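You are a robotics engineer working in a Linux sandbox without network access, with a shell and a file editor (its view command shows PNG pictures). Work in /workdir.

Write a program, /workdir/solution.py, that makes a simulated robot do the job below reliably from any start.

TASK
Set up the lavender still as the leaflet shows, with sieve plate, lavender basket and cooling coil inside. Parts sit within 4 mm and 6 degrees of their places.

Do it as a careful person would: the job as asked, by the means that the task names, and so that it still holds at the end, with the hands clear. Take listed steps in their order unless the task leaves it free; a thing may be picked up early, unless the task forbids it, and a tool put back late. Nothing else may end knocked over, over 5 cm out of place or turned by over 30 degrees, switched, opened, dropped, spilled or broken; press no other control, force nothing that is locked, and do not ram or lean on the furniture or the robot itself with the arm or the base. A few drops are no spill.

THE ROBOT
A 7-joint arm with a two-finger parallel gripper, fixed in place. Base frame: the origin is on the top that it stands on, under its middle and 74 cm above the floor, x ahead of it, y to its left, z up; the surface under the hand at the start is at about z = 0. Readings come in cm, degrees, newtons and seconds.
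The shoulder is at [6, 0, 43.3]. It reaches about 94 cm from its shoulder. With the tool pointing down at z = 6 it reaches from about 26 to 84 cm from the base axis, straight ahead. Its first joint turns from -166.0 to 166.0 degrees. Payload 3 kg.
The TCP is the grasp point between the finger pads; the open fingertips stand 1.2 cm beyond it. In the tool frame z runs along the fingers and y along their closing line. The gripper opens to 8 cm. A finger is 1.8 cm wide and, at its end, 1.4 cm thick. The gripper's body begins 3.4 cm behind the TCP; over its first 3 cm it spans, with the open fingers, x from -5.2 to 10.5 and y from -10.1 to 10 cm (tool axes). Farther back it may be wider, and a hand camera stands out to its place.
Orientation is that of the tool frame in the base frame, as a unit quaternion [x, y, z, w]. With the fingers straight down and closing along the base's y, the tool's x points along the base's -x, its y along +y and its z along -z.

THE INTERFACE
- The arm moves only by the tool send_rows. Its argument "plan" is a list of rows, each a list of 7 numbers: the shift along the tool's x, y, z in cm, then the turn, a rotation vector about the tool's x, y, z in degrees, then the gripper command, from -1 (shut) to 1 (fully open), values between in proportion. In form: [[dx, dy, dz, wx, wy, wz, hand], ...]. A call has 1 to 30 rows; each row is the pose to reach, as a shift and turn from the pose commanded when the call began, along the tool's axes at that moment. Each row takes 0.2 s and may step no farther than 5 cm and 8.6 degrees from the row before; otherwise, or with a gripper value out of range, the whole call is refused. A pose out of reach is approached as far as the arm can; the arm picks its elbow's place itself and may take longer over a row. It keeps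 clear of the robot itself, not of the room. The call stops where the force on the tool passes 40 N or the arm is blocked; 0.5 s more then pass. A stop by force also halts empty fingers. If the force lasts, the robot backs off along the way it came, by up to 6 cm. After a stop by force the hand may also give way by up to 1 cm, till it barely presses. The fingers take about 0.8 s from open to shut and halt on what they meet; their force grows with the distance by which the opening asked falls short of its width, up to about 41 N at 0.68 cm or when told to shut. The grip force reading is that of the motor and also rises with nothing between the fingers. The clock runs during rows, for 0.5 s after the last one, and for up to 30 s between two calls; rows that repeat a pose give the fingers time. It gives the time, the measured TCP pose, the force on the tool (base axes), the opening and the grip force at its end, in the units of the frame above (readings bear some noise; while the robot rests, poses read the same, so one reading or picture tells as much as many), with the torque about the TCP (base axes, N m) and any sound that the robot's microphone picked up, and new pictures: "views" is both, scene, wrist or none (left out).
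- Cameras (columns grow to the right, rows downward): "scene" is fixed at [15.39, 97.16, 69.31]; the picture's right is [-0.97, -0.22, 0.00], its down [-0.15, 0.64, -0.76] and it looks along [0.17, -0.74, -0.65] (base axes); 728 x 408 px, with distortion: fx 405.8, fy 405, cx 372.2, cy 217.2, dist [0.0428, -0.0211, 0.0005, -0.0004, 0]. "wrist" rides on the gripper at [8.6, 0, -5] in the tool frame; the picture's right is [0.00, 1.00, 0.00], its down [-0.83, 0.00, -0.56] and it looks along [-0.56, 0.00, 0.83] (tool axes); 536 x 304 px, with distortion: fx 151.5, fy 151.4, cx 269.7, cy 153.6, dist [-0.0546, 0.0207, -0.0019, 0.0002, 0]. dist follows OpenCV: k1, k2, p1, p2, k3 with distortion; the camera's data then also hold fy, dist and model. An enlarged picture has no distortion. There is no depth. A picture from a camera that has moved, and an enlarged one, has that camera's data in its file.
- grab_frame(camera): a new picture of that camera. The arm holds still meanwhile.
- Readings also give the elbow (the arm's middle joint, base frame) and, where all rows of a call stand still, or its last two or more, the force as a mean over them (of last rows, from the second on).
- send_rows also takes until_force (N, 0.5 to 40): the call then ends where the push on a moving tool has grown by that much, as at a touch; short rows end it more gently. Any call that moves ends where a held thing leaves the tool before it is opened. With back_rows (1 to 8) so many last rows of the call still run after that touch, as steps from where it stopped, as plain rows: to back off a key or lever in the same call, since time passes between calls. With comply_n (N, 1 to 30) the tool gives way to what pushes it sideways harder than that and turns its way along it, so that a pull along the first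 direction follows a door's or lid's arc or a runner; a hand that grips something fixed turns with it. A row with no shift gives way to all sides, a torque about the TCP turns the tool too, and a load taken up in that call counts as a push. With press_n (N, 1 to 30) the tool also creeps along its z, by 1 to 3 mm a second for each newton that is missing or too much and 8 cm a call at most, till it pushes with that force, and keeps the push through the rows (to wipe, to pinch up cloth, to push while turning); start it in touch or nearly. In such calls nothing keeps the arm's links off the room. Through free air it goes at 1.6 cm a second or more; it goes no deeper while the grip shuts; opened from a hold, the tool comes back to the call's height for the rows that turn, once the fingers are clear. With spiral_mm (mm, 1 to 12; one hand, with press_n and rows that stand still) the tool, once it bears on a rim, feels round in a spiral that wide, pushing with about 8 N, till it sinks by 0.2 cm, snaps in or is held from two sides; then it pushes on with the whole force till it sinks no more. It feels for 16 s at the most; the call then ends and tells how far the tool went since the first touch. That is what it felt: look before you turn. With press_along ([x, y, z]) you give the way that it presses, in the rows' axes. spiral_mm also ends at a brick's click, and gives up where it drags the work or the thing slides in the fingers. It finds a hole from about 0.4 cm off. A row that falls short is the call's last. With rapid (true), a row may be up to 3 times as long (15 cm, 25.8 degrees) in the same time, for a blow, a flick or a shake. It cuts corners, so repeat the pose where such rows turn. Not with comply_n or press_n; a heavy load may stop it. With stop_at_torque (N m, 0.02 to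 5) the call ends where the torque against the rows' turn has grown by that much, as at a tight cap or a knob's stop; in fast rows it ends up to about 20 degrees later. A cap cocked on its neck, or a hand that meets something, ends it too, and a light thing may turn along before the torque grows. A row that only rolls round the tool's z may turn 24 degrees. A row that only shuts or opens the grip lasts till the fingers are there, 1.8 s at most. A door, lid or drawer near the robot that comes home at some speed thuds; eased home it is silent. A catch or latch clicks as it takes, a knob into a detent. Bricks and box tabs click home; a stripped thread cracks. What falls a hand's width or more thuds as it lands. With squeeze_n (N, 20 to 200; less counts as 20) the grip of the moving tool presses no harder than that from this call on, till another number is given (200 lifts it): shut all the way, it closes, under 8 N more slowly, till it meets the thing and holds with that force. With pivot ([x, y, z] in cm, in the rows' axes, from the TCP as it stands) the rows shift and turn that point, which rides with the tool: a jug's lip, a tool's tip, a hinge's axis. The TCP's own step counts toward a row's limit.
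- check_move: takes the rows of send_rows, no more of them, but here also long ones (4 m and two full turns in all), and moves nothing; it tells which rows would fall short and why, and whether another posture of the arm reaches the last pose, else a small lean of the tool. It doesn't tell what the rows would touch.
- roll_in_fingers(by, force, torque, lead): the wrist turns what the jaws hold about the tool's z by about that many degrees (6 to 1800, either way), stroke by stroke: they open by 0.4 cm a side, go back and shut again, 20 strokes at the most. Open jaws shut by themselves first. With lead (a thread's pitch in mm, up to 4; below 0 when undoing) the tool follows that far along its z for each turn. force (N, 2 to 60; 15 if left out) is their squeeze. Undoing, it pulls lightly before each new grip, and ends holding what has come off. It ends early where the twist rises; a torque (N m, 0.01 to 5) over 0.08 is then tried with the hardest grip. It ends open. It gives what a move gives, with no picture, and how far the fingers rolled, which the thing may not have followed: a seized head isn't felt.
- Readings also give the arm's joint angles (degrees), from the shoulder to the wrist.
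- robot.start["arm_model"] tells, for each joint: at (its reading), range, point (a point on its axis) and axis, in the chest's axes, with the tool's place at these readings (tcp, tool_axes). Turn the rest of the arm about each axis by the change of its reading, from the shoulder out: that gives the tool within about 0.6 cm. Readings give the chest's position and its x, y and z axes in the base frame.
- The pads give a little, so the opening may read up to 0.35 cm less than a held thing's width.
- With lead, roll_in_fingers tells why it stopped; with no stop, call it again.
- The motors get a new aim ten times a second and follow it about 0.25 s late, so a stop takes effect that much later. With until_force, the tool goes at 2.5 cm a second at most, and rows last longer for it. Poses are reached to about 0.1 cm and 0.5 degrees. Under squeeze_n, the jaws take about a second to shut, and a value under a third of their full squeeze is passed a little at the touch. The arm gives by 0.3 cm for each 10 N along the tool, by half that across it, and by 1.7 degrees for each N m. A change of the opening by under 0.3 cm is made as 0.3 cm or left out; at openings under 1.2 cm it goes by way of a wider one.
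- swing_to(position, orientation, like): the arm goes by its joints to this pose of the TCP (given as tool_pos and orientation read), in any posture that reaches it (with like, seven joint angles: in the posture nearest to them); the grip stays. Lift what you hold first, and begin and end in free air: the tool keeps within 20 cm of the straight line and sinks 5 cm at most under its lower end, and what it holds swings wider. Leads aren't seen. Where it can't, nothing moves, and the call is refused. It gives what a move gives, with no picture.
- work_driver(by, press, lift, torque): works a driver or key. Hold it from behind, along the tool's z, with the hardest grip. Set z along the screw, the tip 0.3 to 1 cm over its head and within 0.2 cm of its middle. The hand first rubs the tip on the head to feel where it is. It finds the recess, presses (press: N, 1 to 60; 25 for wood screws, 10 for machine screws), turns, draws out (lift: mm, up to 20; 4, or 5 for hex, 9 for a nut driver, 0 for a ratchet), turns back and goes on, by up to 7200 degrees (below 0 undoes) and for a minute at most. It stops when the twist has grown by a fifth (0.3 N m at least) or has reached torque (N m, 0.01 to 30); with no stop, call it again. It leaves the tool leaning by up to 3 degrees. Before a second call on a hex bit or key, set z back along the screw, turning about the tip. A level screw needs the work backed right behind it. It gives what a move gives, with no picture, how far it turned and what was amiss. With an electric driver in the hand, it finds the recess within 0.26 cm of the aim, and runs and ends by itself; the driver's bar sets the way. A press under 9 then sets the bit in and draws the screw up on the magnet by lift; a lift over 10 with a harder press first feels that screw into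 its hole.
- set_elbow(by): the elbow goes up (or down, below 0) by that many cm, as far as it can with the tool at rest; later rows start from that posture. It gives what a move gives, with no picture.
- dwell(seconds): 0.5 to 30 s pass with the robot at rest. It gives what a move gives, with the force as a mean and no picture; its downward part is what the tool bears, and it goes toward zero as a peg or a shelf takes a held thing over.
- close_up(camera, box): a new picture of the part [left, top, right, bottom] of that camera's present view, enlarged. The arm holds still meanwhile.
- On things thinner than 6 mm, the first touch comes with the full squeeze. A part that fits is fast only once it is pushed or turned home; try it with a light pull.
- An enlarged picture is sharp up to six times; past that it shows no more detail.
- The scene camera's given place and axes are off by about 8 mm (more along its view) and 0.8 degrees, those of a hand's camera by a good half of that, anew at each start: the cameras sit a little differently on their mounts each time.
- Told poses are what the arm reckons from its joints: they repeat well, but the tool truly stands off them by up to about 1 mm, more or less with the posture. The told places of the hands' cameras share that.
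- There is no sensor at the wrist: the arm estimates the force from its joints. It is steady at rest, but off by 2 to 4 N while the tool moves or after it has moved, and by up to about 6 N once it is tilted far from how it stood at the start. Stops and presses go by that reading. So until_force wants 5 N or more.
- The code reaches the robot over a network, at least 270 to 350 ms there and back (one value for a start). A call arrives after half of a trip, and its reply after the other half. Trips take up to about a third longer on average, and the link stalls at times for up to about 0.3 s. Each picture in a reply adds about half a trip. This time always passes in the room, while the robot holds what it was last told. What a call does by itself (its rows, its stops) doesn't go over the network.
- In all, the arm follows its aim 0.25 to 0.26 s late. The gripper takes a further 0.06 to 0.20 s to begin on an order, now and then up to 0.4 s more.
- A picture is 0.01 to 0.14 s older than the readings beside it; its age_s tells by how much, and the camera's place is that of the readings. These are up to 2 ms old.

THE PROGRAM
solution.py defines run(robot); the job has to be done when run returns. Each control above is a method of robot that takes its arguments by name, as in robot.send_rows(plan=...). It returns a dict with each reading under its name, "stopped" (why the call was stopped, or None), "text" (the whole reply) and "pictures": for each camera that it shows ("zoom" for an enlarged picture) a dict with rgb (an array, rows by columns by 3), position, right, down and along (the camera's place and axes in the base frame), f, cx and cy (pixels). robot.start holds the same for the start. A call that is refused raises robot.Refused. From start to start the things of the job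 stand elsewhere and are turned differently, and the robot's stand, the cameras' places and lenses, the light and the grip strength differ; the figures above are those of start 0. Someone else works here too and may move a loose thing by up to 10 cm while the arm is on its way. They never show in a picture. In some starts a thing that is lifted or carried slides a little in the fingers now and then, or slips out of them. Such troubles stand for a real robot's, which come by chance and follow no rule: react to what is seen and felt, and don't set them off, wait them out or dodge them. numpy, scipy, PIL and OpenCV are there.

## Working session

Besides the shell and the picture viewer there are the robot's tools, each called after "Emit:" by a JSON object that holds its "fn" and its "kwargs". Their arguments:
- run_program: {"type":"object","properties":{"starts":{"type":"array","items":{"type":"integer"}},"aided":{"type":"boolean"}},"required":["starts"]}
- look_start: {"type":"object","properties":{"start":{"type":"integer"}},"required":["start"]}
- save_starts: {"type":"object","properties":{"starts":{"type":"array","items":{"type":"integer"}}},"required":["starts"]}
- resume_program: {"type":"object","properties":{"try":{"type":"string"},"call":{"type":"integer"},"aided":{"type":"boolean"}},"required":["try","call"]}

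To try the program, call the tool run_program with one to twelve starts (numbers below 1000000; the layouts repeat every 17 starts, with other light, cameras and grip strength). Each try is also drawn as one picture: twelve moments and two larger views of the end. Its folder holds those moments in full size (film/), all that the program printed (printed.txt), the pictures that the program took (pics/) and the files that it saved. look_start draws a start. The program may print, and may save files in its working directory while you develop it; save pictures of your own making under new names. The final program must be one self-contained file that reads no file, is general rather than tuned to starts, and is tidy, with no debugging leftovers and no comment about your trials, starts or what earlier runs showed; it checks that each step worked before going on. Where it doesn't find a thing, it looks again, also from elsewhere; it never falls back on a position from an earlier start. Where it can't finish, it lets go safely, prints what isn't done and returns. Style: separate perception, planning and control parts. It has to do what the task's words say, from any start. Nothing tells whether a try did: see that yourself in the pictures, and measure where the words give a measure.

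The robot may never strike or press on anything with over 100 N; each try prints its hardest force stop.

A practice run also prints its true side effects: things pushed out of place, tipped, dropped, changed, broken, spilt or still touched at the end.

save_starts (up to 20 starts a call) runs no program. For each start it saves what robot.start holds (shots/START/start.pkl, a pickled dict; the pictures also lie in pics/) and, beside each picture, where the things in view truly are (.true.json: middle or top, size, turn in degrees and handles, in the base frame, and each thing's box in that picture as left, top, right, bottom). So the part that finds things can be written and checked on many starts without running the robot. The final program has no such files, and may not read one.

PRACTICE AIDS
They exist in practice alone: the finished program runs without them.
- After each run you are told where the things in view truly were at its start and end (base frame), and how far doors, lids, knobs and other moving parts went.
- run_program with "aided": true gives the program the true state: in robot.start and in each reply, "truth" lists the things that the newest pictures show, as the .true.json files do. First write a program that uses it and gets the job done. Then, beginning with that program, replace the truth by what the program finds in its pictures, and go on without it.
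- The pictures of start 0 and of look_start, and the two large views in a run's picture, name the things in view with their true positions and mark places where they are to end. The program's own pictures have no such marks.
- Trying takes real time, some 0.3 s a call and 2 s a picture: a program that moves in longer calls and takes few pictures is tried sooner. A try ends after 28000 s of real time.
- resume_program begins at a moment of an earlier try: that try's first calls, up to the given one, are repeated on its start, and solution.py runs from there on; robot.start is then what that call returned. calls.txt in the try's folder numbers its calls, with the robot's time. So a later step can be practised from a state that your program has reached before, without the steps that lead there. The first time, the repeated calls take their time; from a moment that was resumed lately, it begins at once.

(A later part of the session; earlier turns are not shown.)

```bash
cd /workdir && ls -la . src dev && wc -l src/*.py dev/*.py
```

```text
.:
total 84
drwxr-xr-x  9 agent agent  4096 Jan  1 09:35 .
drwxr-xr-x 22 root  root   4096 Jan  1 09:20 ..
drwxr-xr-x  2 agent agent  4096 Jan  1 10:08 dev
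-rw-r--r--  1 agent agent   647 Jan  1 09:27 mont.py
drwxr-xr-x  2 agent agent  4096 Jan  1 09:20 pics
drwxr-xr-x 13 agent agent  4096 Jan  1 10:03 runs
drwxr-xr-x 27 agent agent  4096 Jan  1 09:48 shots
-rw-r--r--  1 agent agent 33458 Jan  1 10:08 solution.py
drwxr-xr-x  2 agent agent  4096 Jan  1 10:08 src
drwxr-xr-x  3 agent agent  4096 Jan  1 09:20 start0
-rw-r--r--  1 agent agent   870 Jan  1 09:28 tab.py
drwxr-xr-x  2 agent agent  4096 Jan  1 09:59 v

dev:
total 112
drwxr-xr-x 2 agent agent 4096 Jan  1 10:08 .
drwxr-xr-x 9 agent agent 4096 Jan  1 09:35 ..
-rw-r--r-- 1 agent agent  811 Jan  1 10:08 common.py
-rw-r--r-- 1 agent agent  986 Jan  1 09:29 e1.py
-rw-r--r-- 1 agent agent  962 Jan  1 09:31 e2.py
-rw-r--r-- 1 agent agent 2062 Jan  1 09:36 e3.py
-rw-r--r-- 1 agent agent 2305 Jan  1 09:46 e4.py
-rw-r--r-- 1 agent agent 3347 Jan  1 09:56 e5.py
-rw-r--r-- 1 agent agent 1680 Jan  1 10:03 e6.py
-rw-r--r-- 1 agent agent  731 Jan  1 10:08 e7.py
-rw-r--r-- 1 agent agent  589 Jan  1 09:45 f1.pkl
-rw-r--r-- 1 agent agent 1006 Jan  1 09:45 f1.py
-rw-r--r-- 1 agent agent 1453 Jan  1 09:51 f2.pkl
-rw-r--r-- 1 agent agent 1548 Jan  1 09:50 f2.py
-rw-r--r-- 1 agent agent 5590 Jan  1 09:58 f3.py
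-rw-r--r-- 1 agent agent 1456 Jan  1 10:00 f4.py
-rw-r--r-- 1 agent agent  192 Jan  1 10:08 head.py
-rw-r--r-- 1 agent agent 6310 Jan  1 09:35 kk.py
-rw-r--r-- 1 agent agent  415 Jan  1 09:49 lg.py
-rw-r--r-- 1 agent agent 1717 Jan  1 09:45 m0.py
-rw-r--r-- 1 agent agent  817 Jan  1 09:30 mo.py
-rw-r--r-- 1 agent agent 1102 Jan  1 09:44 rect.py
-rw-r--r-- 1 agent agent 2656 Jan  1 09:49 shapefit.py
-rw-r--r-- 1 agent agent  978 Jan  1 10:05 t.py
-rw-r--r-- 1 agent agent 3143 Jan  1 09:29 xlib.py
-rw-r--r-- 1 agent agent 1051 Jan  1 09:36 xlib2.py

src:
total 72
drwxr-xr-x 2 agent agent  4096 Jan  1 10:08 .
drwxr-xr-x 9 agent agent  4096 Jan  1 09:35 ..
-rw-r--r-- 1 agent agent  2438 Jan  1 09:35 a_math.py
-rw-r--r-- 1 agent agent  4635 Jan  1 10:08 b_kin.py
-rw-r--r-- 1 agent agent 10516 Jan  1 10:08 c_shapes.py
-rw-r--r-- 1 agent agent 10454 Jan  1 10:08 d_things.py
-rw-r--r-- 1 agent agent  6544 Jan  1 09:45 e_fit.py
-rw-r--r-- 1 agent agent 12052 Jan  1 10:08 h_plan.py
-rw-r--r-- 1 agent agent  4492 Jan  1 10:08 i_arm.py
   92 src/a_math.py
   91 src/b_kin.py
  199 src/c_shapes.py
  175 src/d_things.py
  131 src/e_fit.py
  210 src/h_plan.py
   98 src/i_arm.py
   17 dev/common.py
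   17 dev/e1.py
   22 dev/e2.py
   32 dev/e3.py
   35 dev/e4.py
   49 dev/e5.py
   27 dev/e6.py
   14 dev/e7.py
   19 dev/f1.py
   24 dev/f2.py
   81 dev/f3.py
   23 dev/f4.py
   10 dev/head.py
  171 dev/kk.py
    9 dev/lg.py
   15 dev/m0.py
   12 dev/mo.py
   19 dev/rect.py
   49 dev/shapefit.py
   14 dev/t.py
   52 dev/xlib.py
   20 dev/xlib2.py
 1727 total
```

```bash
cd /workdir && cat dev/head.py src/a_math.py src/b_kin.py src/c_shapes.py
```

```text
import functools
import itertools
import math
from collections import namedtuple

import cv2
import numpy as np
from scipy.spatial import cKDTree
from scipy.spatial.transform import Rotation

# ======================================================================
# Frames and small helpers (cm, degrees, newtons)
# ======================================================================

UP = np.array([0.0, 0.0, 1.0])


def unit(v):
    v = np.asarray(v, float)
    return v / np.maximum(np.linalg.norm(v, axis=-1, keepdims=True), 1e-12)


def wrap(angle, period=360.0):
    return (angle + period / 2) % period - period / 2


def heading(v):
    return math.degrees(math.atan2(v[1], v[0]))


def level(angle):
    """The horizontal unit vector with this heading."""
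    a = math.radians(angle)
    return np.array([math.cos(a), math.sin(a), 0.0])


def frame(position=(0, 0, 0), rotation=None):
    T = np.eye(4)
    T[:3, 3] = position
    if rotation is not None:
        T[:3, :3] = rotation
    return T


def rotation_of(vector):
    """Rotation matrix of a rotation vector in degrees."""
    return cv2.Rodrigues(np.radians(np.asarray(vector, float)))[0]


def vector_of(rotation):
    return Rotation.from_matrix(rotation).as_rotvec(degrees=True)


def turn(x=0.0, y=0.0, z=0.0):
    return frame(rotation=rotation_of((x, y, z)))


def shift(x=0.0, y=0.0, z=0.0):
    return frame((x, y, z))


def inverse(T):
    return frame(-T[:3, :3].T @ T[:3, 3], T[:3, :3].T)


def apply(T, points):
    return np.asarray(points) @ T[:3, :3].T + T[:3, 3]


def moved(T, offset):
    return frame(T[:3, 3] + offset, T[:3, :3])


def swing(a, b):
    """The smallest rotation that takes direction a to direction b."""
    a, b = unit(a), unit(b)
    axis = np.cross(a, b)
    if np.linalg.norm(axis) < 1e-9:
        axis = np.cross(a, np.eye(3)[np.argmin(np.abs(a))])
    return rotation_of(unit(axis) * angle_between(a, b))


def angle_between(a, b):
    return math.degrees(math.atan2(np.linalg.norm(np.cross(a, b)), np.dot(a, b)))


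def gap(A, B):
    """Distance and angle between two poses."""
    cosine = (np.trace(A[:3, :3].T @ B[:3, :3]) - 1) / 2
    return np.linalg.norm(A[:3, 3] - B[:3, 3]), math.degrees(math.acos(np.clip(cosine, -1, 1)))


def between(A, B, share):
    vector = vector_of(A[:3, :3].T @ B[:3, :3])
    return frame(A[:3, 3] + share * (B[:3, 3] - A[:3, 3]), A[:3, :3] @ rotation_of(share * vector))


def tool_down(position, yaw=0.0, tilt=0.0):
    """A tool pose whose camera faces `yaw`; a positive tilt swings the fingers that way."""
    return frame(position) @ turn(z=yaw) @ turn(y=180.0 - tilt)


# ======================================================================
# The arm's kinematics
# ======================================================================

class Kinematics:
    """Forward and inverse kinematics of the seven joints, in the angles that the robot reads out."""

    UPPER_ARM, ELBOW_OFFSET, FOREARM, WRIST_OFFSET, WRIST_TO_TCP = 31.6, 8.25, 38.4, 8.8, 20.7

    def __init__(self, start):
        model = start["arm_model"]
        self.shoulder = np.array(model["point"][0]) + np.array(start["chest position"])
        self.low, self.high = np.array(model["range"], float).T

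    def frames(self, joints):
        """The frames after each joint and the tool's frame: [..., 8, 4, 4]."""
        joints = np.radians(np.asarray(joints, float))
        steps = (((0, 0, 0), 2, 1), ((0, 0, 0), 1, 1), ((0, 0, self.UPPER_ARM), 2, 1),
                 ((self.ELBOW_OFFSET, 0, 0), 1, 1), ((-self.ELBOW_OFFSET, 0, self.FOREARM), 2, 1),
                 ((0, 0, 0), 1, 1), ((-self.WRIST_OFFSET, 0, 0), 2, 1))
        T = frame(self.shoulder)
        result = []
        for k, (offset, axis, _) in enumerate(steps):
            link = np.broadcast_to(frame(offset), joints.shape[:-1] + (4, 4)).copy()
            i, j = (axis + 1) % 3, (axis + 2) % 3
            link[..., i, i] = link[..., j, j] = np.cos(joints[..., k])
            link[..., j, i] = np.sin(joints[..., k])
            link[..., i, j] = -link[..., j, i]
            T = T @ link
            result.append(T)
        result.append(T @ shift(z=self.WRIST_TO_TCP))
        return np.stack(result, axis=-3)

    def tool(self, joints):
        return self.frames(joints)[..., 7, :, :]

    def postures(self, T, last=None):
        """The postures that reach the tool pose T, at these angles of the last joint or all along its range."""
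        q7 = np.radians(np.arange(self.low[6], self.high[6], 2.0) if last is None else last)
        x, y, z, tcp = T[:3].T
        x6 = np.outer(np.cos(q7), x) - np.outer(np.sin(q7), y)
        y6 = np.cross(z, x6)
        wrist = tcp - self.WRIST_TO_TCP * z + self.WRIST_OFFSET * x6 - self.shoulder
        span = np.linalg.norm(wrist, axis=1)
        a, upper, fore = self.ELBOW_OFFSET, self.UPPER_ARM, self.FOREARM
        l1, l2 = math.hypot(a, upper), math.hypot(a, fore)
        with np.errstate(invalid="ignore"):
            q4 = np.arccos((span ** 2 - l1 ** 2 - l2 ** 2) / (2 * l1 * l2)) + math.atan2(a, upper) + math.atan2(a, fore)
            along = fore + upper * np.cos(q4) + a * np.sin(q4)
            across = -a - upper * np.sin(q4) + a * np.cos(q4)
            wz, wx = wrist @ z, np.sum(wrist * x6, axis=1)
            spread = np.arccos(along / np.hypot(wz, wx))
        found = []
        for side in (1, -1):
            q6 = np.arctan2(-wx, wz) + side * spread
            z5 = np.outer(np.cos(q6), z) - np.sin(q6)[:, None] * x6
            x4 = (wrist - along[:, None] * z5) / across[:, None]
            y4 = np.cross(z5, x4)
            q5 = np.arctan2(-np.sum(y6 * x4, axis=1), np.sum(y6 * y4, axis=1))
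            z3 = np.cos(q4)[:, None] * z5 - np.sin(q4)[:, None] * x4
            for lean in (1, -1):
                q1 = np.arctan2(lean * z3[:, 1], lean * z3[:, 0])
                q2 = lean * np.arccos(np.clip(z3[:, 2], -1, 1))
                y2 = np.stack([-np.sin(q1), np.cos(q1), 0 * q1], axis=1)
                q3 = np.arctan2(-np.sum(y4 * np.cross(y2, z3), axis=1), np.sum(y4 * y2, axis=1))
                found.append(np.stack([q1, q2, q3, q4, q5, q6, q7], axis=1))
        q = np.degrees(np.concatenate(found))
        q[:, 5] = wrap(q[:, 5] - 73) + 73
        return q[self.margin(q) >= 0]

    def best(self, T, cost):
        """The posture at T for which `cost(postures)` is least, or None."""
        found = self.postures(T)
        if not len(found):
            return None
        seeds = found[np.argsort(cost(found))[:3], 6]
        upright = found[np.argmin(np.abs(found[:, 1])), 6]
        found = self.postures(T, np.add.outer([*seeds, upright], np.linspace(-2, 2, 21)).ravel())
        return found[np.argmin(cost(found))]

    def strain(self, joints):
        """A cost for twisted postures and for joints near their ends."""
        slack = np.minimum(joints - self.low, self.high - joints)
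        tight = np.maximum(1 - slack / (25, 20, 25, 12, 25, 20, 20), 0)
        return 6 * np.sum(tight ** 2, axis=-1) + (joints[..., 2] / 45) ** 2 + (joints[..., 4] / 110) ** 2

    def margin(self, joints):
        """How far the joint nearest to one of its ends is from it."""
        return np.minimum(joints - self.low, self.high - joints).min(axis=-1)


# ======================================================================
# Shapes: they give their edges, stop rays and tell distances
# ======================================================================

TABLE, COPPER, BRASS, STEEL, WHITE, IRON, PURPLE, BLUE, WOOD, CLAY, GLASS, HAND = range(12)


class Lathe:
    """A turned shape. The outline runs out along the bottom, up the outside and down the inside,
    as (radius, height) pairs; a material among them holds from the next pair on."""

    def __init__(self, *outline, at=None, rims=True):
        corners, materials, material = [], [], None
        for item in outline:
            if isinstance(item, tuple):
                corners.append(item)
                materials.append(material)
            else:
                material = item
        self.at = np.eye(4) if at is None else at
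        self.rims = rims
        self.start = np.array(corners, float)
        self.step = np.roll(self.start, -1, axis=0) - self.start
        self.materials = np.array(materials)
        real = self.start[:, 0] + np.abs(self.step[:, 0]) > 0
        self.start, self.step, self.materials = self.start[real], self.step[real], self.materials[real]
        self.length = np.linalg.norm(self.step, axis=1)
        self.normal = self.step[:, ::-1] * [1, -1] / self.length[:, None]
        radii, heights = np.array(corners, float).T
        self.middle = apply(self.at, [0, 0, (heights.min() + heights.max()) / 2])
        self.reach = math.hypot(radii.max(), np.ptp(heights) / 2)
        self.corners = np.concatenate([np.outer(radii, level(a)) + np.outer(heights, UP) for a in range(0, 360, 15)])

    def edges(self, eye, spacing):
        """Points on the rims and the outline as seen from `eye`, their tangents, and directions off the surface."""
        out, bearing = math.hypot(eye[0], eye[1]), math.atan2(eye[1], eye[0])
        rows = []
        for k, ((r, z), normal) in enumerate(zip(self.start, self.normal)):
            if self.rims and r > 0:
                a = np.linspace(0, 2 * np.pi, max(8, int(2 * np.pi * r / spacing)), endpoint=False)
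                sight = np.stack([out * np.cos(a - bearing) - r, np.full(len(a), eye[2] - z)], axis=1)
                before = self.normal[k - 1]
                faces, faced = sight @ normal > 0, sight @ before > 0
                marked = normal @ before < 0.88 or self.materials[k] != self.materials[k - 1]
                convex = self.step[k] @ before < 0
                a = a[(faces & faced & marked) | ((faces != faced) & convex)]
                rows.append(self._ring(a, (r, z), None, unit(normal + before)))
            if normal[0] > 0.05 and out > 1e-6:
                cosine = (r - normal[1] * (eye[2] - z) / normal[0]) / out
                count = int(self.length[k] / spacing + 0.5)
                if abs(cosine) < 1 and count:
                    line = self.start[k] + np.outer((np.arange(count) + 0.5) / count, self.step[k])
                    for side in (-1, 1):
                        a = np.full(count, bearing + side * math.acos(cosine))
                        rows.append(self._ring(a, line.T, unit(self.step[k]), normal))
        return np.concatenate(rows) if rows else np.zeros((0, 3, 3))

    @staticmethod
    def _ring(a, place, direction, off):
        def spun(rz):
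            return np.stack([rz[0] * np.cos(a), rz[0] * np.sin(a), rz[1] + 0 * a], axis=1)
        tangent = np.stack([-np.sin(a), np.cos(a), 0 * a], axis=1) if direction is None else spun(direction)
        return np.stack([spun(place), tangent, spun(off)], axis=1)

    def cast(self, origins, rays):
        """Where each ray first meets the shape, in ray lengths, and the material there."""
        (r0, z0), (dr, dz) = self.start.T, self.step.T
        a = np.sum(rays[:, :2] ** 2, axis=1)[:, None]
        b = np.sum(rays[:, :2] * origins[:, :2], axis=1)[:, None]
        c = np.sum(origins[:, :2] ** 2, axis=1)[:, None]
        height = origins[:, 2:] - z0
        l0, l1 = dr * height + dz * r0, dr * rays[:, 2:]
        best = np.full(l0.shape, np.inf)
        with np.errstate(invalid="ignore", divide="ignore"):
            root = np.abs(dz) * np.sqrt(dz ** 2 * (b * b - a * c) + a * l0 ** 2 - 2 * b * l0 * l1 + c * l1 ** 2 + 1e-12)
            square, half = dz ** 2 * a - l1 ** 2, l0 * l1 - dz ** 2 * b
            for t in ((half + root) / square, (half - root) / square):
                r, z = np.sqrt(np.abs(a * t * t + 2 * b * t + c)) - r0, height + t * rays[:, 2:]
                share = (r * dr + z * dz) / self.length ** 2
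                hit = (t > 0) & (t < best) & (share >= 0) & (share <= 1) & (np.abs(r * dz - z * dr) < 1e-3)
                best = np.where(hit, t, best)
        first = best.argmin(axis=1)
        return best[np.arange(len(best)), first], self.materials[first]

    def distance(self, points):
        """Distance from the surface, negative within the material."""
        r = np.hypot(points[:, 0], points[:, 1])[:, None] - self.start[:, 0]
        z = points[:, 2:] - self.start[:, 1]
        dr, dz = self.step.T
        share = np.clip((r * dr + z * dz) / self.length ** 2, 0, 1)
        distance = np.hypot(r - share * dr, z - share * dz).min(axis=1)
        crossings = ((z < 0) != (z < dz)) & ((r * dz - z * dr) * dz < 0)
        return np.where(crossings.sum(axis=1) % 2 == 1, -distance, distance)

    def surface(self, spacing):
        rings = []
        for start, step, length in zip(self.start, self.step, self.length):
            count = math.ceil(length / spacing)
            for r, z in start + np.outer(np.arange(count) / count, step):
                a = np.linspace(0, 2 * np.pi, math.ceil(2 * np.pi * r / spacing) + 1, endpoint=False)
                rings.append(np.stack([r * np.cos(a), r * np.sin(a), z + 0 * a], axis=1))
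        return np.concatenate(rings)


def tube(material, radius, a, b):
    length = np.linalg.norm(np.subtract(b, a))
    return Lathe(material, (0, 0), (radius, 0), (radius, length), (0, length),
                 at=frame(a, swing(UP, np.subtract(b, a))), rims=False)


class Box:
    def __init__(self, material, x, y, z, at=None):
        low, high = np.sort([x, y, z], axis=1).T
        self.material, self.half = material, (high - low) / 2
        self.at = (np.eye(4) if at is None else at) @ frame((low + high) / 2)
        self.middle, self.reach = self.at[:3, 3], np.linalg.norm(self.half)
        self.corners = self.half * list(itertools.product((-1, 1), repeat=3))

    def edges(self, eye, spacing):
        rows = []
        for k in range(3):
            count = max(1, int(2 * self.half[k] / spacing))
            along = np.eye(3)[k]
            for signs in ((1, 1), (1, -1), (-1, 1), (-1, -1)):
                off = np.insert(np.array(signs, float), k, 0)
                line = off * self.half + np.outer((np.arange(count) + 0.5) / count * 2 - 1, along * self.half)
                if np.any((eye - line[0]) * off > 0):
                    rows.append(np.stack([line, along + 0 * line, unit(off) + 0 * line], axis=1))
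        return np.concatenate(rows) if rows else np.zeros((0, 3, 3))

    def cast(self, origins, rays):
        with np.errstate(divide="ignore", invalid="ignore"):
            a, b = (-self.half - origins) / rays, (self.half - origins) / rays
        enter, leave = np.minimum(a, b).max(axis=1), np.maximum(a, b).min(axis=1)
        return np.where((enter < leave) & (leave > 0), np.maximum(enter, 0), np.inf), np.full(len(rays), self.material)

    def distance(self, points):
        beyond = np.abs(points) - self.half
        return np.linalg.norm(np.maximum(beyond, 0), axis=1) + np.minimum(beyond.max(axis=1), 0)

    def surface(self, spacing):
        axes = [np.linspace(-h, h, math.ceil(2 * h / spacing) + 1) for h in self.half]
        faces = [np.meshgrid(*[axis[[0, -1]] if k == flat else axis for k, axis in enumerate(axes)]) for flat in range(3)]
        return np.concatenate([np.stack(face, axis=-1).reshape(-1, 3) for face in faces])


class Body:
    """Shapes that are fixed to each other."""

    def __init__(self, *shapes):
        self.shapes = shapes
        self._surfaces = {}
        self.corners = np.concatenate([apply(s.at, s.corners) for s in shapes])
        self.bounds = self.corners.min(axis=0), self.corners.max(axis=0)
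        self.middle = (self.bounds[0] + self.bounds[1]) / 2
        self.reach = np.linalg.norm(self.corners - self.middle, axis=1).max()

    def edges(self, eye, spacing):
        """The edge points that the body itself does not hide from `eye`, and their tangents."""
        rows = []
        for shape in self.shapes:
            found = shape.edges(apply(inverse(shape.at), eye), spacing) @ shape.at[:3, :3].T
            found[:, 0] += shape.at[:3, 3]
            rows.append(found)
        points, tangents, off = np.concatenate(rows).transpose(1, 0, 2)
        lifted = points + 0.02 * off
        seen = self.cast(lifted, eye - lifted)[0] > 1
        return points[seen], tangents[seen]

    def cast(self, origins, rays):
        origins = np.broadcast_to(origins, rays.shape)
        first, material = np.full(len(rays), np.inf), np.full(len(rays), -1)
        directions = unit(rays)
        for shape in self.shapes:
            offset = shape.middle - origins
            aside = np.sum(offset ** 2, axis=1) - np.sum(offset * directions, axis=1) ** 2
            near = np.flatnonzero(aside < shape.reach ** 2)
            if len(near):
                t, what = shape.cast(apply(inverse(shape.at), origins[near]), rays[near] @ shape.at[:3, :3])
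                closer = t < first[near]
                first[near[closer]], material[near[closer]] = t[closer], what[closer]
        return first, material

    def clearance(self, points, limit):
        """The distance of the nearest of the points, but no more than `limit`."""
        low, high = self.bounds
        points = points[np.all((points > low - limit) & (points < high + limit), axis=1)]
        for shape in self.shapes if len(points) else ():
            near = points[np.sum((points - shape.middle) ** 2, axis=1) < (shape.reach + max(limit, 0)) ** 2]
            if len(near):
                limit = min(limit, shape.distance((near - shape.at[:3, 3]) @ shape.at[:3, :3]).min())
        return limit

    def surface(self, spacing):
        if spacing not in self._surfaces:
            self._surfaces[spacing] = np.concatenate([apply(s.at, s.surface(spacing)) for s in self.shapes])
        return self._surfaces[spacing]
```

```bash
cd /workdir && cat src/d_things.py src/e_fit.py
```

```text
# ======================================================================
# What is known beforehand: the robot's own shape and the shapes of the things
# ======================================================================

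FINGERTIP, PAD_HALF_WIDTH, FULL_OPENING = 1.2, 0.9, 8.0
LENS = np.array([8.6, 0.0, -5.0])
GAZE = unit([-0.564, 0.0, 0.826])

PALM = (
    Box(HAND, (-1.85, 1.85), (-10.2, 10.2), (-3.4, -5.0)),
    Box(HAND, (-2.25, 2.25), (-10.4, 10.4), (-5.0, -7.0)),
    Box(HAND, (-2.8, 2.8), (-10.4, 10.4), (-7.0, -10.0)),
    Box(HAND, (-3.5, 3.5), (-10.0, 10.0), (-10.0, -15.0)),
    Box(HAND, (-5.3, -2.0), (-2.1, 2.1), (-4.3, -8.5)),
    Box(HAND, (-1.4, 1.4), (-1.4, 1.4), (-1.4, 1.4), at=shift(9.0, 0, -6.6) @ turn(y=-34)),
    Box(HAND, (0, 6.5), (-0.7, 0.7), (-0.7, 0.7), at=shift(2.5, 0, -9.6) @ turn(y=-23)),
    tube(HAND, 4.8, (0, 0, -10.5), (0, 0, -18)),
)


@functools.lru_cache(maxsize=64)
def hand_with(opening):
    """The hand in the tool's frame, with the fingers this far apart."""
    fingers = []
    for side in (0, 180):
        at = turn(z=side) @ shift(y=opening / 2)
        fingers += [Box(HAND, (-0.9, 0.9), (0, 1.45), (-0.7, FINGERTIP), at=at),
                    Box(HAND, (-1.0, 1.0), (-0.55, 0), (-2.2, 0), at=at @ shift(0, 1.45, -0.6) @ turn(x=33)),
                    Box(HAND, (-1.05, 1.05), (1.1, 2.65), (-3.4, -2.2), at=at)]
    return Body(*fingers, *PALM)


PLINTH = Body(Box(IRON, (-20, 15), (-12.8, 22), (7, 10)), tube(IRON, 12.0, (0, 0, 0), (0, 0, 7)),
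              tube(IRON, 3.5, (-16, 17.5, 10), (-16, 17.5, 100)), tube(HAND, 8.0, (5, 0, 10), (5, 0, 46)))


class Hold:
    """A stretch of a part, from `low` to `high` along the z of `at`, that the pads can squeeze along its y."""

    def __init__(self, width, low, high, at=None, cost=0.0):
        self.width, self.low, self.high, self.cost = width, low, high, cost
        self.at = np.eye(4) if at is None else at


class Kind:
    """A kind of thing. `period` is the turn after which it looks the same (0: round); `bulk` is the room it takes.

    A part goes `depth` deep into its `seat`, a pose in the frame of the thing that it stands `on`.
    `weight` is its centre of mass, `rests` are the tilts in which it can lie on the table."""

    def __init__(self, name, body, period=0, bulk=None, on=None, seat=None, depth=0.0, holds=(), weight=0.0, rests=()):
        self.name, self.body, self.period, self.bulk = name, body, period, bulk or body
        self.on, self.seat, self.depth, self.holds, self.rests = on, seat, depth, holds, rests
        self.weight = np.array([0.0, 0.0, weight]) if np.isscalar(weight) else np.array(weight, float)

    def points(self):
        return self.bulk.surface(0.6 if self.on else 0.9 if self.bulk.reach < 25 else 2.5)


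BOILER_X, COOLER_X, BOARD_TOP, POST_ANGLES = -7.0, 9.0, 2.1, (90, 210, 330)
NECK_SPAN = COOLER_X - BOILER_X


def station(x, spread, shoulder, bore):
    """Three posts with pins round a brass ring."""
    z = BOARD_TOP
    posts = [Lathe(IRON, (0, z), (0.45, z), (0.45, shoulder), (0.23, shoulder), (0.23, shoulder + 1.2),
                   (0.12, shoulder + 1.45), (0, shoulder + 1.45), at=frame(level(a) * spread + [x, 0, 0]))
             for a in POST_ANGLES]
    return [Lathe(BRASS, (bore, z), (bore + 0.3, z), (bore + 0.3, z + 0.8), (bore, z + 0.8), at=shift(x)), *posts]


def ring_kind(name, inner, outer, spread, seat):
    lugs = [Lathe(IRON, (0.4, 0), (0.75, 0), (0.75, 1), (0.25, 1), (0.25, 0.2), at=frame(level(a) * spread))
            for a in POST_ANGLES]
    body = Body(Lathe(IRON, (inner, 0), (outer, 0), (outer, 1), (inner + 0.2, 1), (inner, 0.8)), *lugs)
    holds = [Hold(outer - inner, 0, 1, turn(z=aside) @ shift(y=-(inner + outer) / 2) @ turn(z=flip), abs(aside) / 100)
             for aside in (0, -14, 14, -28, 28) for flip in (0, 180)]
    return Kind(name, body, 120, on="stand", seat=seat, depth=1.45, holds=holds, weight=0.5)


def swan_neck_body():
    bends = [(0, 0, 7.4), (5.05, 0, 7.85), (11.05, 0, 7.05), (15.5, 0, 5.6), (NECK_SPAN, 0, 3.8), (NECK_SPAN, 0, 1.8)]
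    return Body(
        Lathe(BRASS, (0, 3.8), (0.42, 3.8), (0.55, 3.95), (0.55, 5.2), (1, 5.2), (1, 5.55), COPPER, (0.88, 5.55),
              BRASS, (0.88, 8.6), (0.88, 10.1), (0.52, 10.1), (0.35, 9.9), (0.35, 8), (0, 8)),
        Lathe(BRASS, (0, 0), (0.42, 0), (0.55, 0.15), (0.55, 1.4), (1, 1.4), (1, 1.8), (0, 1.8), at=shift(NECK_SPAN)),
        *[tube(COPPER, 0.64, a, b) for a, b in zip(bends, bends[1:])])


STAND = Kind("stand", Body(Box(WOOD, (-17, 17), (-8.5, 8.5), (0, BOARD_TOP)),
                           *station(BOILER_X, 5.8, 8.0, 2.7), *station(COOLER_X, 4.6, 12.0, 2.4)), 360)

# The parts, in the order of the leaflet.
PARTS = (
    Kind("spirit burner",
         Body(Lathe(BRASS, (0, 0), (2.3, 0), (2.5, 0.2), (2.5, 2.2), STEEL, (0.6, 3), (0.6, 3.8), WHITE, (0.3, 3.8),
                    (0.3, 4.4), (0.2, 4.5), (0, 4.5))),
         on="stand", seat=shift(BOILER_X, 0, BOARD_TOP), depth=0.8, weight=1.4, rests=(90, 130),
         holds=[Hold(5.0, 0.4, 2.2), Hold(1.2, 3.0, 3.8)]),
    ring_kind("large ring", 4.0, 5.2, 5.8, shift(BOILER_X, 0, 8.0)),
    Kind("boiler",
         Body(Lathe(COPPER, (0, 0), (3.55, 0), (3.9, 0.45), (3.9, 0.8), (4.68, 0.8), (4.68, 1.2), (5, 2.2), (5, 3.4),
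                    (4.3, 4.8), (2.9, 5.8), BRASS, (2.9, 6.2), (2.9, 7.8), (2.68, 7.8), COPPER, (2.6, 7.68), (2.6, 6.2),
                    (2, 6.2), (2, 5.8), (3, 4), (3, 0.5), (0, 0.5))),
         on="large ring", seat=shift(z=0.2), depth=0.8, weight=3.3, rests=(90, 115, 180),
         holds=[Hold(5.8, 5.8, 7.8)]),
    Kind("sieve plate",
         Body(Lathe(STEEL, (0, 0), (2.5, 0), (2.5, 0.18), (0.6, 0.18), (0.6, 2.3), (0.5, 2.4), (0, 2.4))),
         on="boiler", seat=shift(z=6.2), depth=1.6, weight=0.5, rests=(132,), holds=[Hold(1.2, 0.2, 2.4)]),
    Kind("short column",
         Body(Lathe(BRASS, (2.3, 0), (2.4, 0), (2.53, 0.15), (2.53, 1), (2.88, 1), COPPER, (2.87, 1.9), (2.85, 7.5),
                    (2.64, 7.5), (2.56, 7.35), (2.56, 1.95), (1.9, 1.95), (1.9, 1.6), (2.3, 1.6))),
         on="boiler", seat=shift(z=6.8), depth=1.0, weight=3.5, rests=(90, 180), holds=[Hold(5.7, 2.0, 7.5)]),
    Kind("lavender basket",
         Body(Lathe(PURPLE, (0, 0), (2.22, 0), STEEL, (2.22, 3.85), (2.35, 3.85), (2.35, 4), PURPLE, (2.24, 4),
                    STEEL, (0.6, 4), (0.6, 7), (0.5, 7.1), (0, 7.1))),
         on="short column", seat=shift(z=1.95), depth=5.55, weight=2.4, rests=(90,),
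         holds=[Hold(1.2, 4.0, 7.1), Hold(4.6, 0.2, 4.0, cost=3)]),
    Kind("onion dome",
         Body(Lathe(BRASS, (2.25, 0), (2.36, 0), (2.48, 0.15), (2.48, 1), (2.85, 1), COPPER, (2.85, 1.3), (3.4, 1.9),
                    (3.57, 2.65), (3.4, 3.5), (2.72, 4.3), BRASS, (1.09, 5.2), (1.09, 7), (0.82, 7), COPPER,
                    (0.63, 6.78), (0.63, 4.5), (2.25, 3))),
         on="short column", seat=shift(z=6.5), depth=1.0, weight=2.9, rests=(65, 123),
         holds=[Hold(2.15, 5.2, 7.0), Hold(7.1, 1.9, 3.5, cost=4)]),
    Kind("blue flask",
         Body(Lathe(BLUE, (0, 0), (2, 0), (2.2, 0.2), (2.2, 2.2), (1.15, 3.6), (1.15, 5.2), (0.9, 5.2), (0.8, 5.05),
                    (0.8, 3.4), (0, 3.4))),
         on="stand", seat=shift(COOLER_X, 0, BOARD_TOP), depth=0.8, weight=1.9, rests=(90, 109, 180),
         holds=[Hold(2.3, 3.6, 5.2), Hold(4.4, 0.2, 2.2, cost=3)]),
    Kind("funnel",
         Body(Lathe(WHITE, (0.39, 0), (0.63, 0), (0.75, 0.12), (0.75, 1.4), (1.2, 1.4), (2, 2.6), (2, 3.6), (1.68, 3.6),
                    (1.68, 2.65), (0.39, 1.6))),
         on="blue flask", seat=shift(z=3.8), depth=1.4, weight=2.2, rests=(62, 90, 180),
         holds=[Hold(4.0, 2.6, 3.6), Hold(1.5, 0.1, 1.4, cost=3)]),
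    ring_kind("small ring", 2.55, 4.0, 4.6, shift(COOLER_X, 0, 12.0)),
    Kind("tall cooler",
         Body(Lathe(COPPER, (0.42, 0), (2.25, 0), (2.45, 0.25), (2.45, 0.8), (2.86, 0.8), BRASS, (2.86, 2.72),
                    COPPER, (2.86, 2.88), BRASS, (2.86, 7.85), COPPER, (2.86, 8), (2.86, 10), (2.66, 10), (2.57, 9.85),
                    (2.57, 1.3), (1.33, 1.2), (0.42, 0.6))),
         on="small ring", seat=shift(z=0.2), depth=0.8, weight=4.3, rests=(90, 180), holds=[Hold(5.72, 1.0, 10.0)]),
    Kind("cooling coil",
         Body(Lathe(COPPER, (0, 0), (0.25, 0), (0.35, 0.1), BRASS, (0.35, 2.1), (1.17, 2.6), (1.17, 2.95), (0, 2.95)),
              tube(COPPER, 1.9, (0, 0, 3.6), (0, 0, 9.7)),
              Lathe(BRASS, (0, 11), (2.5, 11), (2.5, 11.3), (1.09, 11.3), (1.09, 14), (0.82, 14), (0.63, 13.78),
                    (0.63, 12), (0, 12))),
         on="tall cooler", seat=shift(z=-1.5), depth=11.5, weight=8.0, rests=(86,), holds=[Hold(2.15, 11.4, 14.0)]),
    Kind("swan neck", swan_neck_body(), 360, on="onion dome", seat=shift(z=1.8), depth=1.4, weight=(6.9, 0, 6.2),
         holds=[Hold(1.28, -0.9, 0.9, shift(7.0, 0, 7.6) @ turn(z=flip)) for flip in (0, 180)]),
    Kind("thermometer",
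         Body(Lathe(STEEL, (0, 0), (0.18, 0), (0.3, 0.1), (0.3, 1.5), (1.67, 1.5), (1.67, 2.7), WHITE, (1.62, 2.8),
                    (0, 2.8))),
         on="swan neck", seat=shift(z=8.6), depth=1.5, weight=2.1, rests=(45, 90, 180), holds=[Hold(3.33, 1.5, 2.8)]),
)

# What else stands on the table. The wall is behind the leaflet.
PARTS_BOARD = Kind("parts board", Body(Box(WOOD, (-2.5, 18.5), (-9.5, 2.5), (0, 2)),
                                       Box(WOOD, (-2, 2), (-2, 2), (2, 5.8))), 360)
NECK_ON_BOARD = shift(z=0.6)
SHEET = Box(WHITE, (-21.1, 21.1), (0, 0.2), (0, 30.3), at=shift(0, -9.6, 0.2) @ turn(x=-29.5))
LEAFLET = Kind("leaflet", Body(SHEET), 360, bulk=Body(SHEET, Box(WHITE, (-21.1, 21.1), (-5, 9.7), (0, 8))))
WALL = Kind("wall", Body(Box(TABLE, (-30, 110), (9.5, 9.6), (0, 70))), 360)
PLANT = Kind("lavender plant",
             Body(Lathe(CLAY, (0, 0), (4, 0), (5.3, 8), (5.45, 10.3), (4.9, 10.3), IRON, (4.3, 8.2), (0, 8.2))),
             bulk=Body(Lathe(CLAY, (0, 0), (4, 0), (5.6, 10), (9.5, 17), (9.5, 32.5), (0, 32.5))))
PHIAL = Kind("oil phial", Body(Lathe(GLASS, (0, 0), (1.7, 0), WHITE, (1.7, 1.3), GLASS, (1.7, 4.3), (1.7, 4.8),
                                     (0.9, 6.3), IRON, (0.9, 6.55), (0.9, 8), (0, 8))))


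class Thing:
    """A thing of some kind; its pose is None while it is unknown."""

    def __init__(self, kind, pose=None):
        self.kind, self.name, self.pose, self.seated = kind, kind.name, pose, False
# ======================================================================
# Perception: fitting shapes to the edges in pictures
# ======================================================================

class View:
    """An undistorted picture with the camera pose that came with it."""

    def __init__(self, picture, tool=None, opening=None):
        self.rgb = np.asarray(picture["rgb"])
        self.image = cv2.GaussianBlur(self.rgb.astype(np.float32), (0, 0), 0.8)
        u, _, v = np.linalg.svd(np.array([picture["right"], picture["down"], picture["along"]], float).T)
        self.told = frame(picture["position"], u @ v)
        self.camera = self.told
        self.f, self.centre = float(picture["f"]), np.array([picture["cx"], picture["cy"]], float)
        self.size = np.array(self.rgb.shape[1::-1])
        self.tool, self.opening = tool, opening

    def project(self, seen):
        """Pixels of points that are given in the camera's frame."""
        return self.f * seen[..., :2] / np.maximum(seen[..., 2:], 0.1) + self.centre

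    def pixels(self, points):
        return self.project(apply(inverse(self.camera), points))

    def within(self, pixels, border=0):
        return np.all((pixels >= border) & (pixels <= self.size - 1 - border), axis=-1)

    def rays(self, pixels):
        flat = (np.asarray(pixels, float) - self.centre) / self.f
        return np.concatenate([flat, np.ones(flat.shape[:-1] + (1,))], axis=-1) @ self.camera[:3, :3].T

    def sample(self, pixels, layer=None):
        """Interpolated values at a two-dimensional array of pixels."""
        layer = self.image if layer is None else layer
        return cv2.remap(layer, pixels.astype(np.float32), None, cv2.INTER_LINEAR, borderMode=cv2.BORDER_REPLICATE)


class Outline:
    """The edges that a body would show in a view; `screens` are (body, pose) pairs that may hide them."""

    def __init__(self, view, camera, body, pose, screens=(), spacing=4.0):
        self.view = view
        eye = apply(inverse(pose), camera[:3, 3])
        step = spacing * max(np.linalg.norm(eye - body.middle) - body.reach / 3, 3.0) / view.f
        points, tangents = body.edges(eye, step)
        relative = inverse(camera) @ pose
        seen = apply(relative, points)
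        keep = np.flatnonzero((seen[:, 2] > 1) & view.within(view.project(seen), 3))
        for screen, at in screens:
            own, lens = apply(inverse(at) @ pose, points[keep]), apply(inverse(at), camera[:3, 3])
            keep = keep[screen.cast(own + 0.03 * unit(lens - own), lens - own)[0] > 1]
        self.points = points[keep]
        self.pixels = view.project(seen[keep])
        along = view.project(apply(relative, self.points + 0.01 * tangents[keep])) - self.pixels
        self.normals = unit(along)[:, ::-1] * [1, -1]

    def profiles(self, span):
        """The strength of the picture's edges across the outline, from -span to span pixels."""
        across = np.arange(-span - 1, span + 2)[None, :, None] * self.normals[:, None]
        along = self.normals[:, None, ::-1] * [1.5, -1.5]
        strip = sum(self.view.sample(self.pixels[:, None] + across + k * along) for k in (-1, 0, 1)) / 3
        change = np.linalg.norm(strip[:, 2:] - strip[:, :-2], axis=2)
        return change / (0.5 + strip[:, 1:-1].mean(axis=2) / 255)

    def match(self, span):
        """Find the picture's edge beside each point; sets `offsets`, `targets` and `weights`."""
        self.offsets, self.weights = np.zeros(len(self.points)), np.zeros(len(self.points))
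        if len(self.points):
            strength = self.profiles(span + 1)
            left, mid, right = strength[:, :-2], strength[:, 1:-1], strength[:, 2:]
            steps = np.arange(-span, span + 1)
            merit = np.where((mid >= left) & (mid > right), mid / (mid + EDGE_CONTRAST), 0)
            best = np.arange(len(mid)), np.argmax(merit * np.exp(-(steps / (1.2 * span)) ** 2), axis=1)
            curve = np.minimum(left[best] - 2 * mid[best] + right[best], -1e-6)
            self.offsets = steps[best[1]] + np.clip(0.5 * (left[best] - right[best]) / curve, -0.5, 0.5)
            self.weights = np.clip(2 * merit[best] - 0.3, 0, 1)
        self.targets = self.pixels + self.offsets[:, None] * self.normals
        return self

    def misses(self, relative):
        """How far the points lie from their edges if the body stands at `relative` to the camera."""
        return np.sum((self.view.project(apply(relative, self.points)) - self.targets) * self.normals, axis=1)

    def support(self, tolerance=1.3):
        """For each point, how well an edge of the picture bears it out."""
        return np.minimum(self.weights * 2, 1) * (np.abs(self.offsets) < tolerance)


EDGE_CONTRAST = 22.0


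def fit_edges(sightings, slack, spans=(10, 6, 4, 3, 2), spacing=4.0):
    """Adjust parameters, which start at zero, until outlines lie on their pictures' edges.

    `sightings(parameters)` lists (view, camera pose, body, body pose, screens); `slack` tells how far
    each parameter is expected to be off. Gives the parameters and the last outlines."""
    slack = np.asarray(slack, float)
    values = np.zeros(len(slack))

    def outlines_at(span):
        return [Outline(*sighting, spacing=spacing).match(span) for sighting in sightings(values)]

    for span in spans:
        outlines = outlines_at(span)

        def misses(trial):
            return np.concatenate([o.misses(inverse(s[1]) @ s[3]) for o, s in zip(outlines, sightings(trial))])

        miss = misses(values)
        slopes = np.stack([(misses(values + step) - miss) / 1e-3 for step in np.eye(len(slack)) * 1e-3], axis=1)
        trust = np.concatenate([o.weights for o in outlines]) / 4
        change = np.zeros(len(slack))
        for scale in np.geomspace(span, max(span / 5, 0.5), 6):
            weights = trust / (1 + ((miss + slopes @ change) / scale) ** 2) ** 2
            normal = slopes.T @ (slopes * weights[:, None]) + np.diag(slack ** -2)
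            change = -np.linalg.solve(normal, slopes.T @ (weights * miss) + values / slack ** 2)
        values = values + change
    return values, outlines_at(2)


def nudged(pose, values, about=(0, 0, 0)):
    """The pose shifted and turned, along the outer axes, about one of its own points."""
    pivot = apply(pose, about)
    return frame(pivot + values[:3], rotation_of(values[3:6])) @ frame(-pivot) @ pose


def support_of(outlines):
    support = np.concatenate([o.support() for o in outlines])
    return float(support.mean()) if len(support) > 15 else 0.0
```

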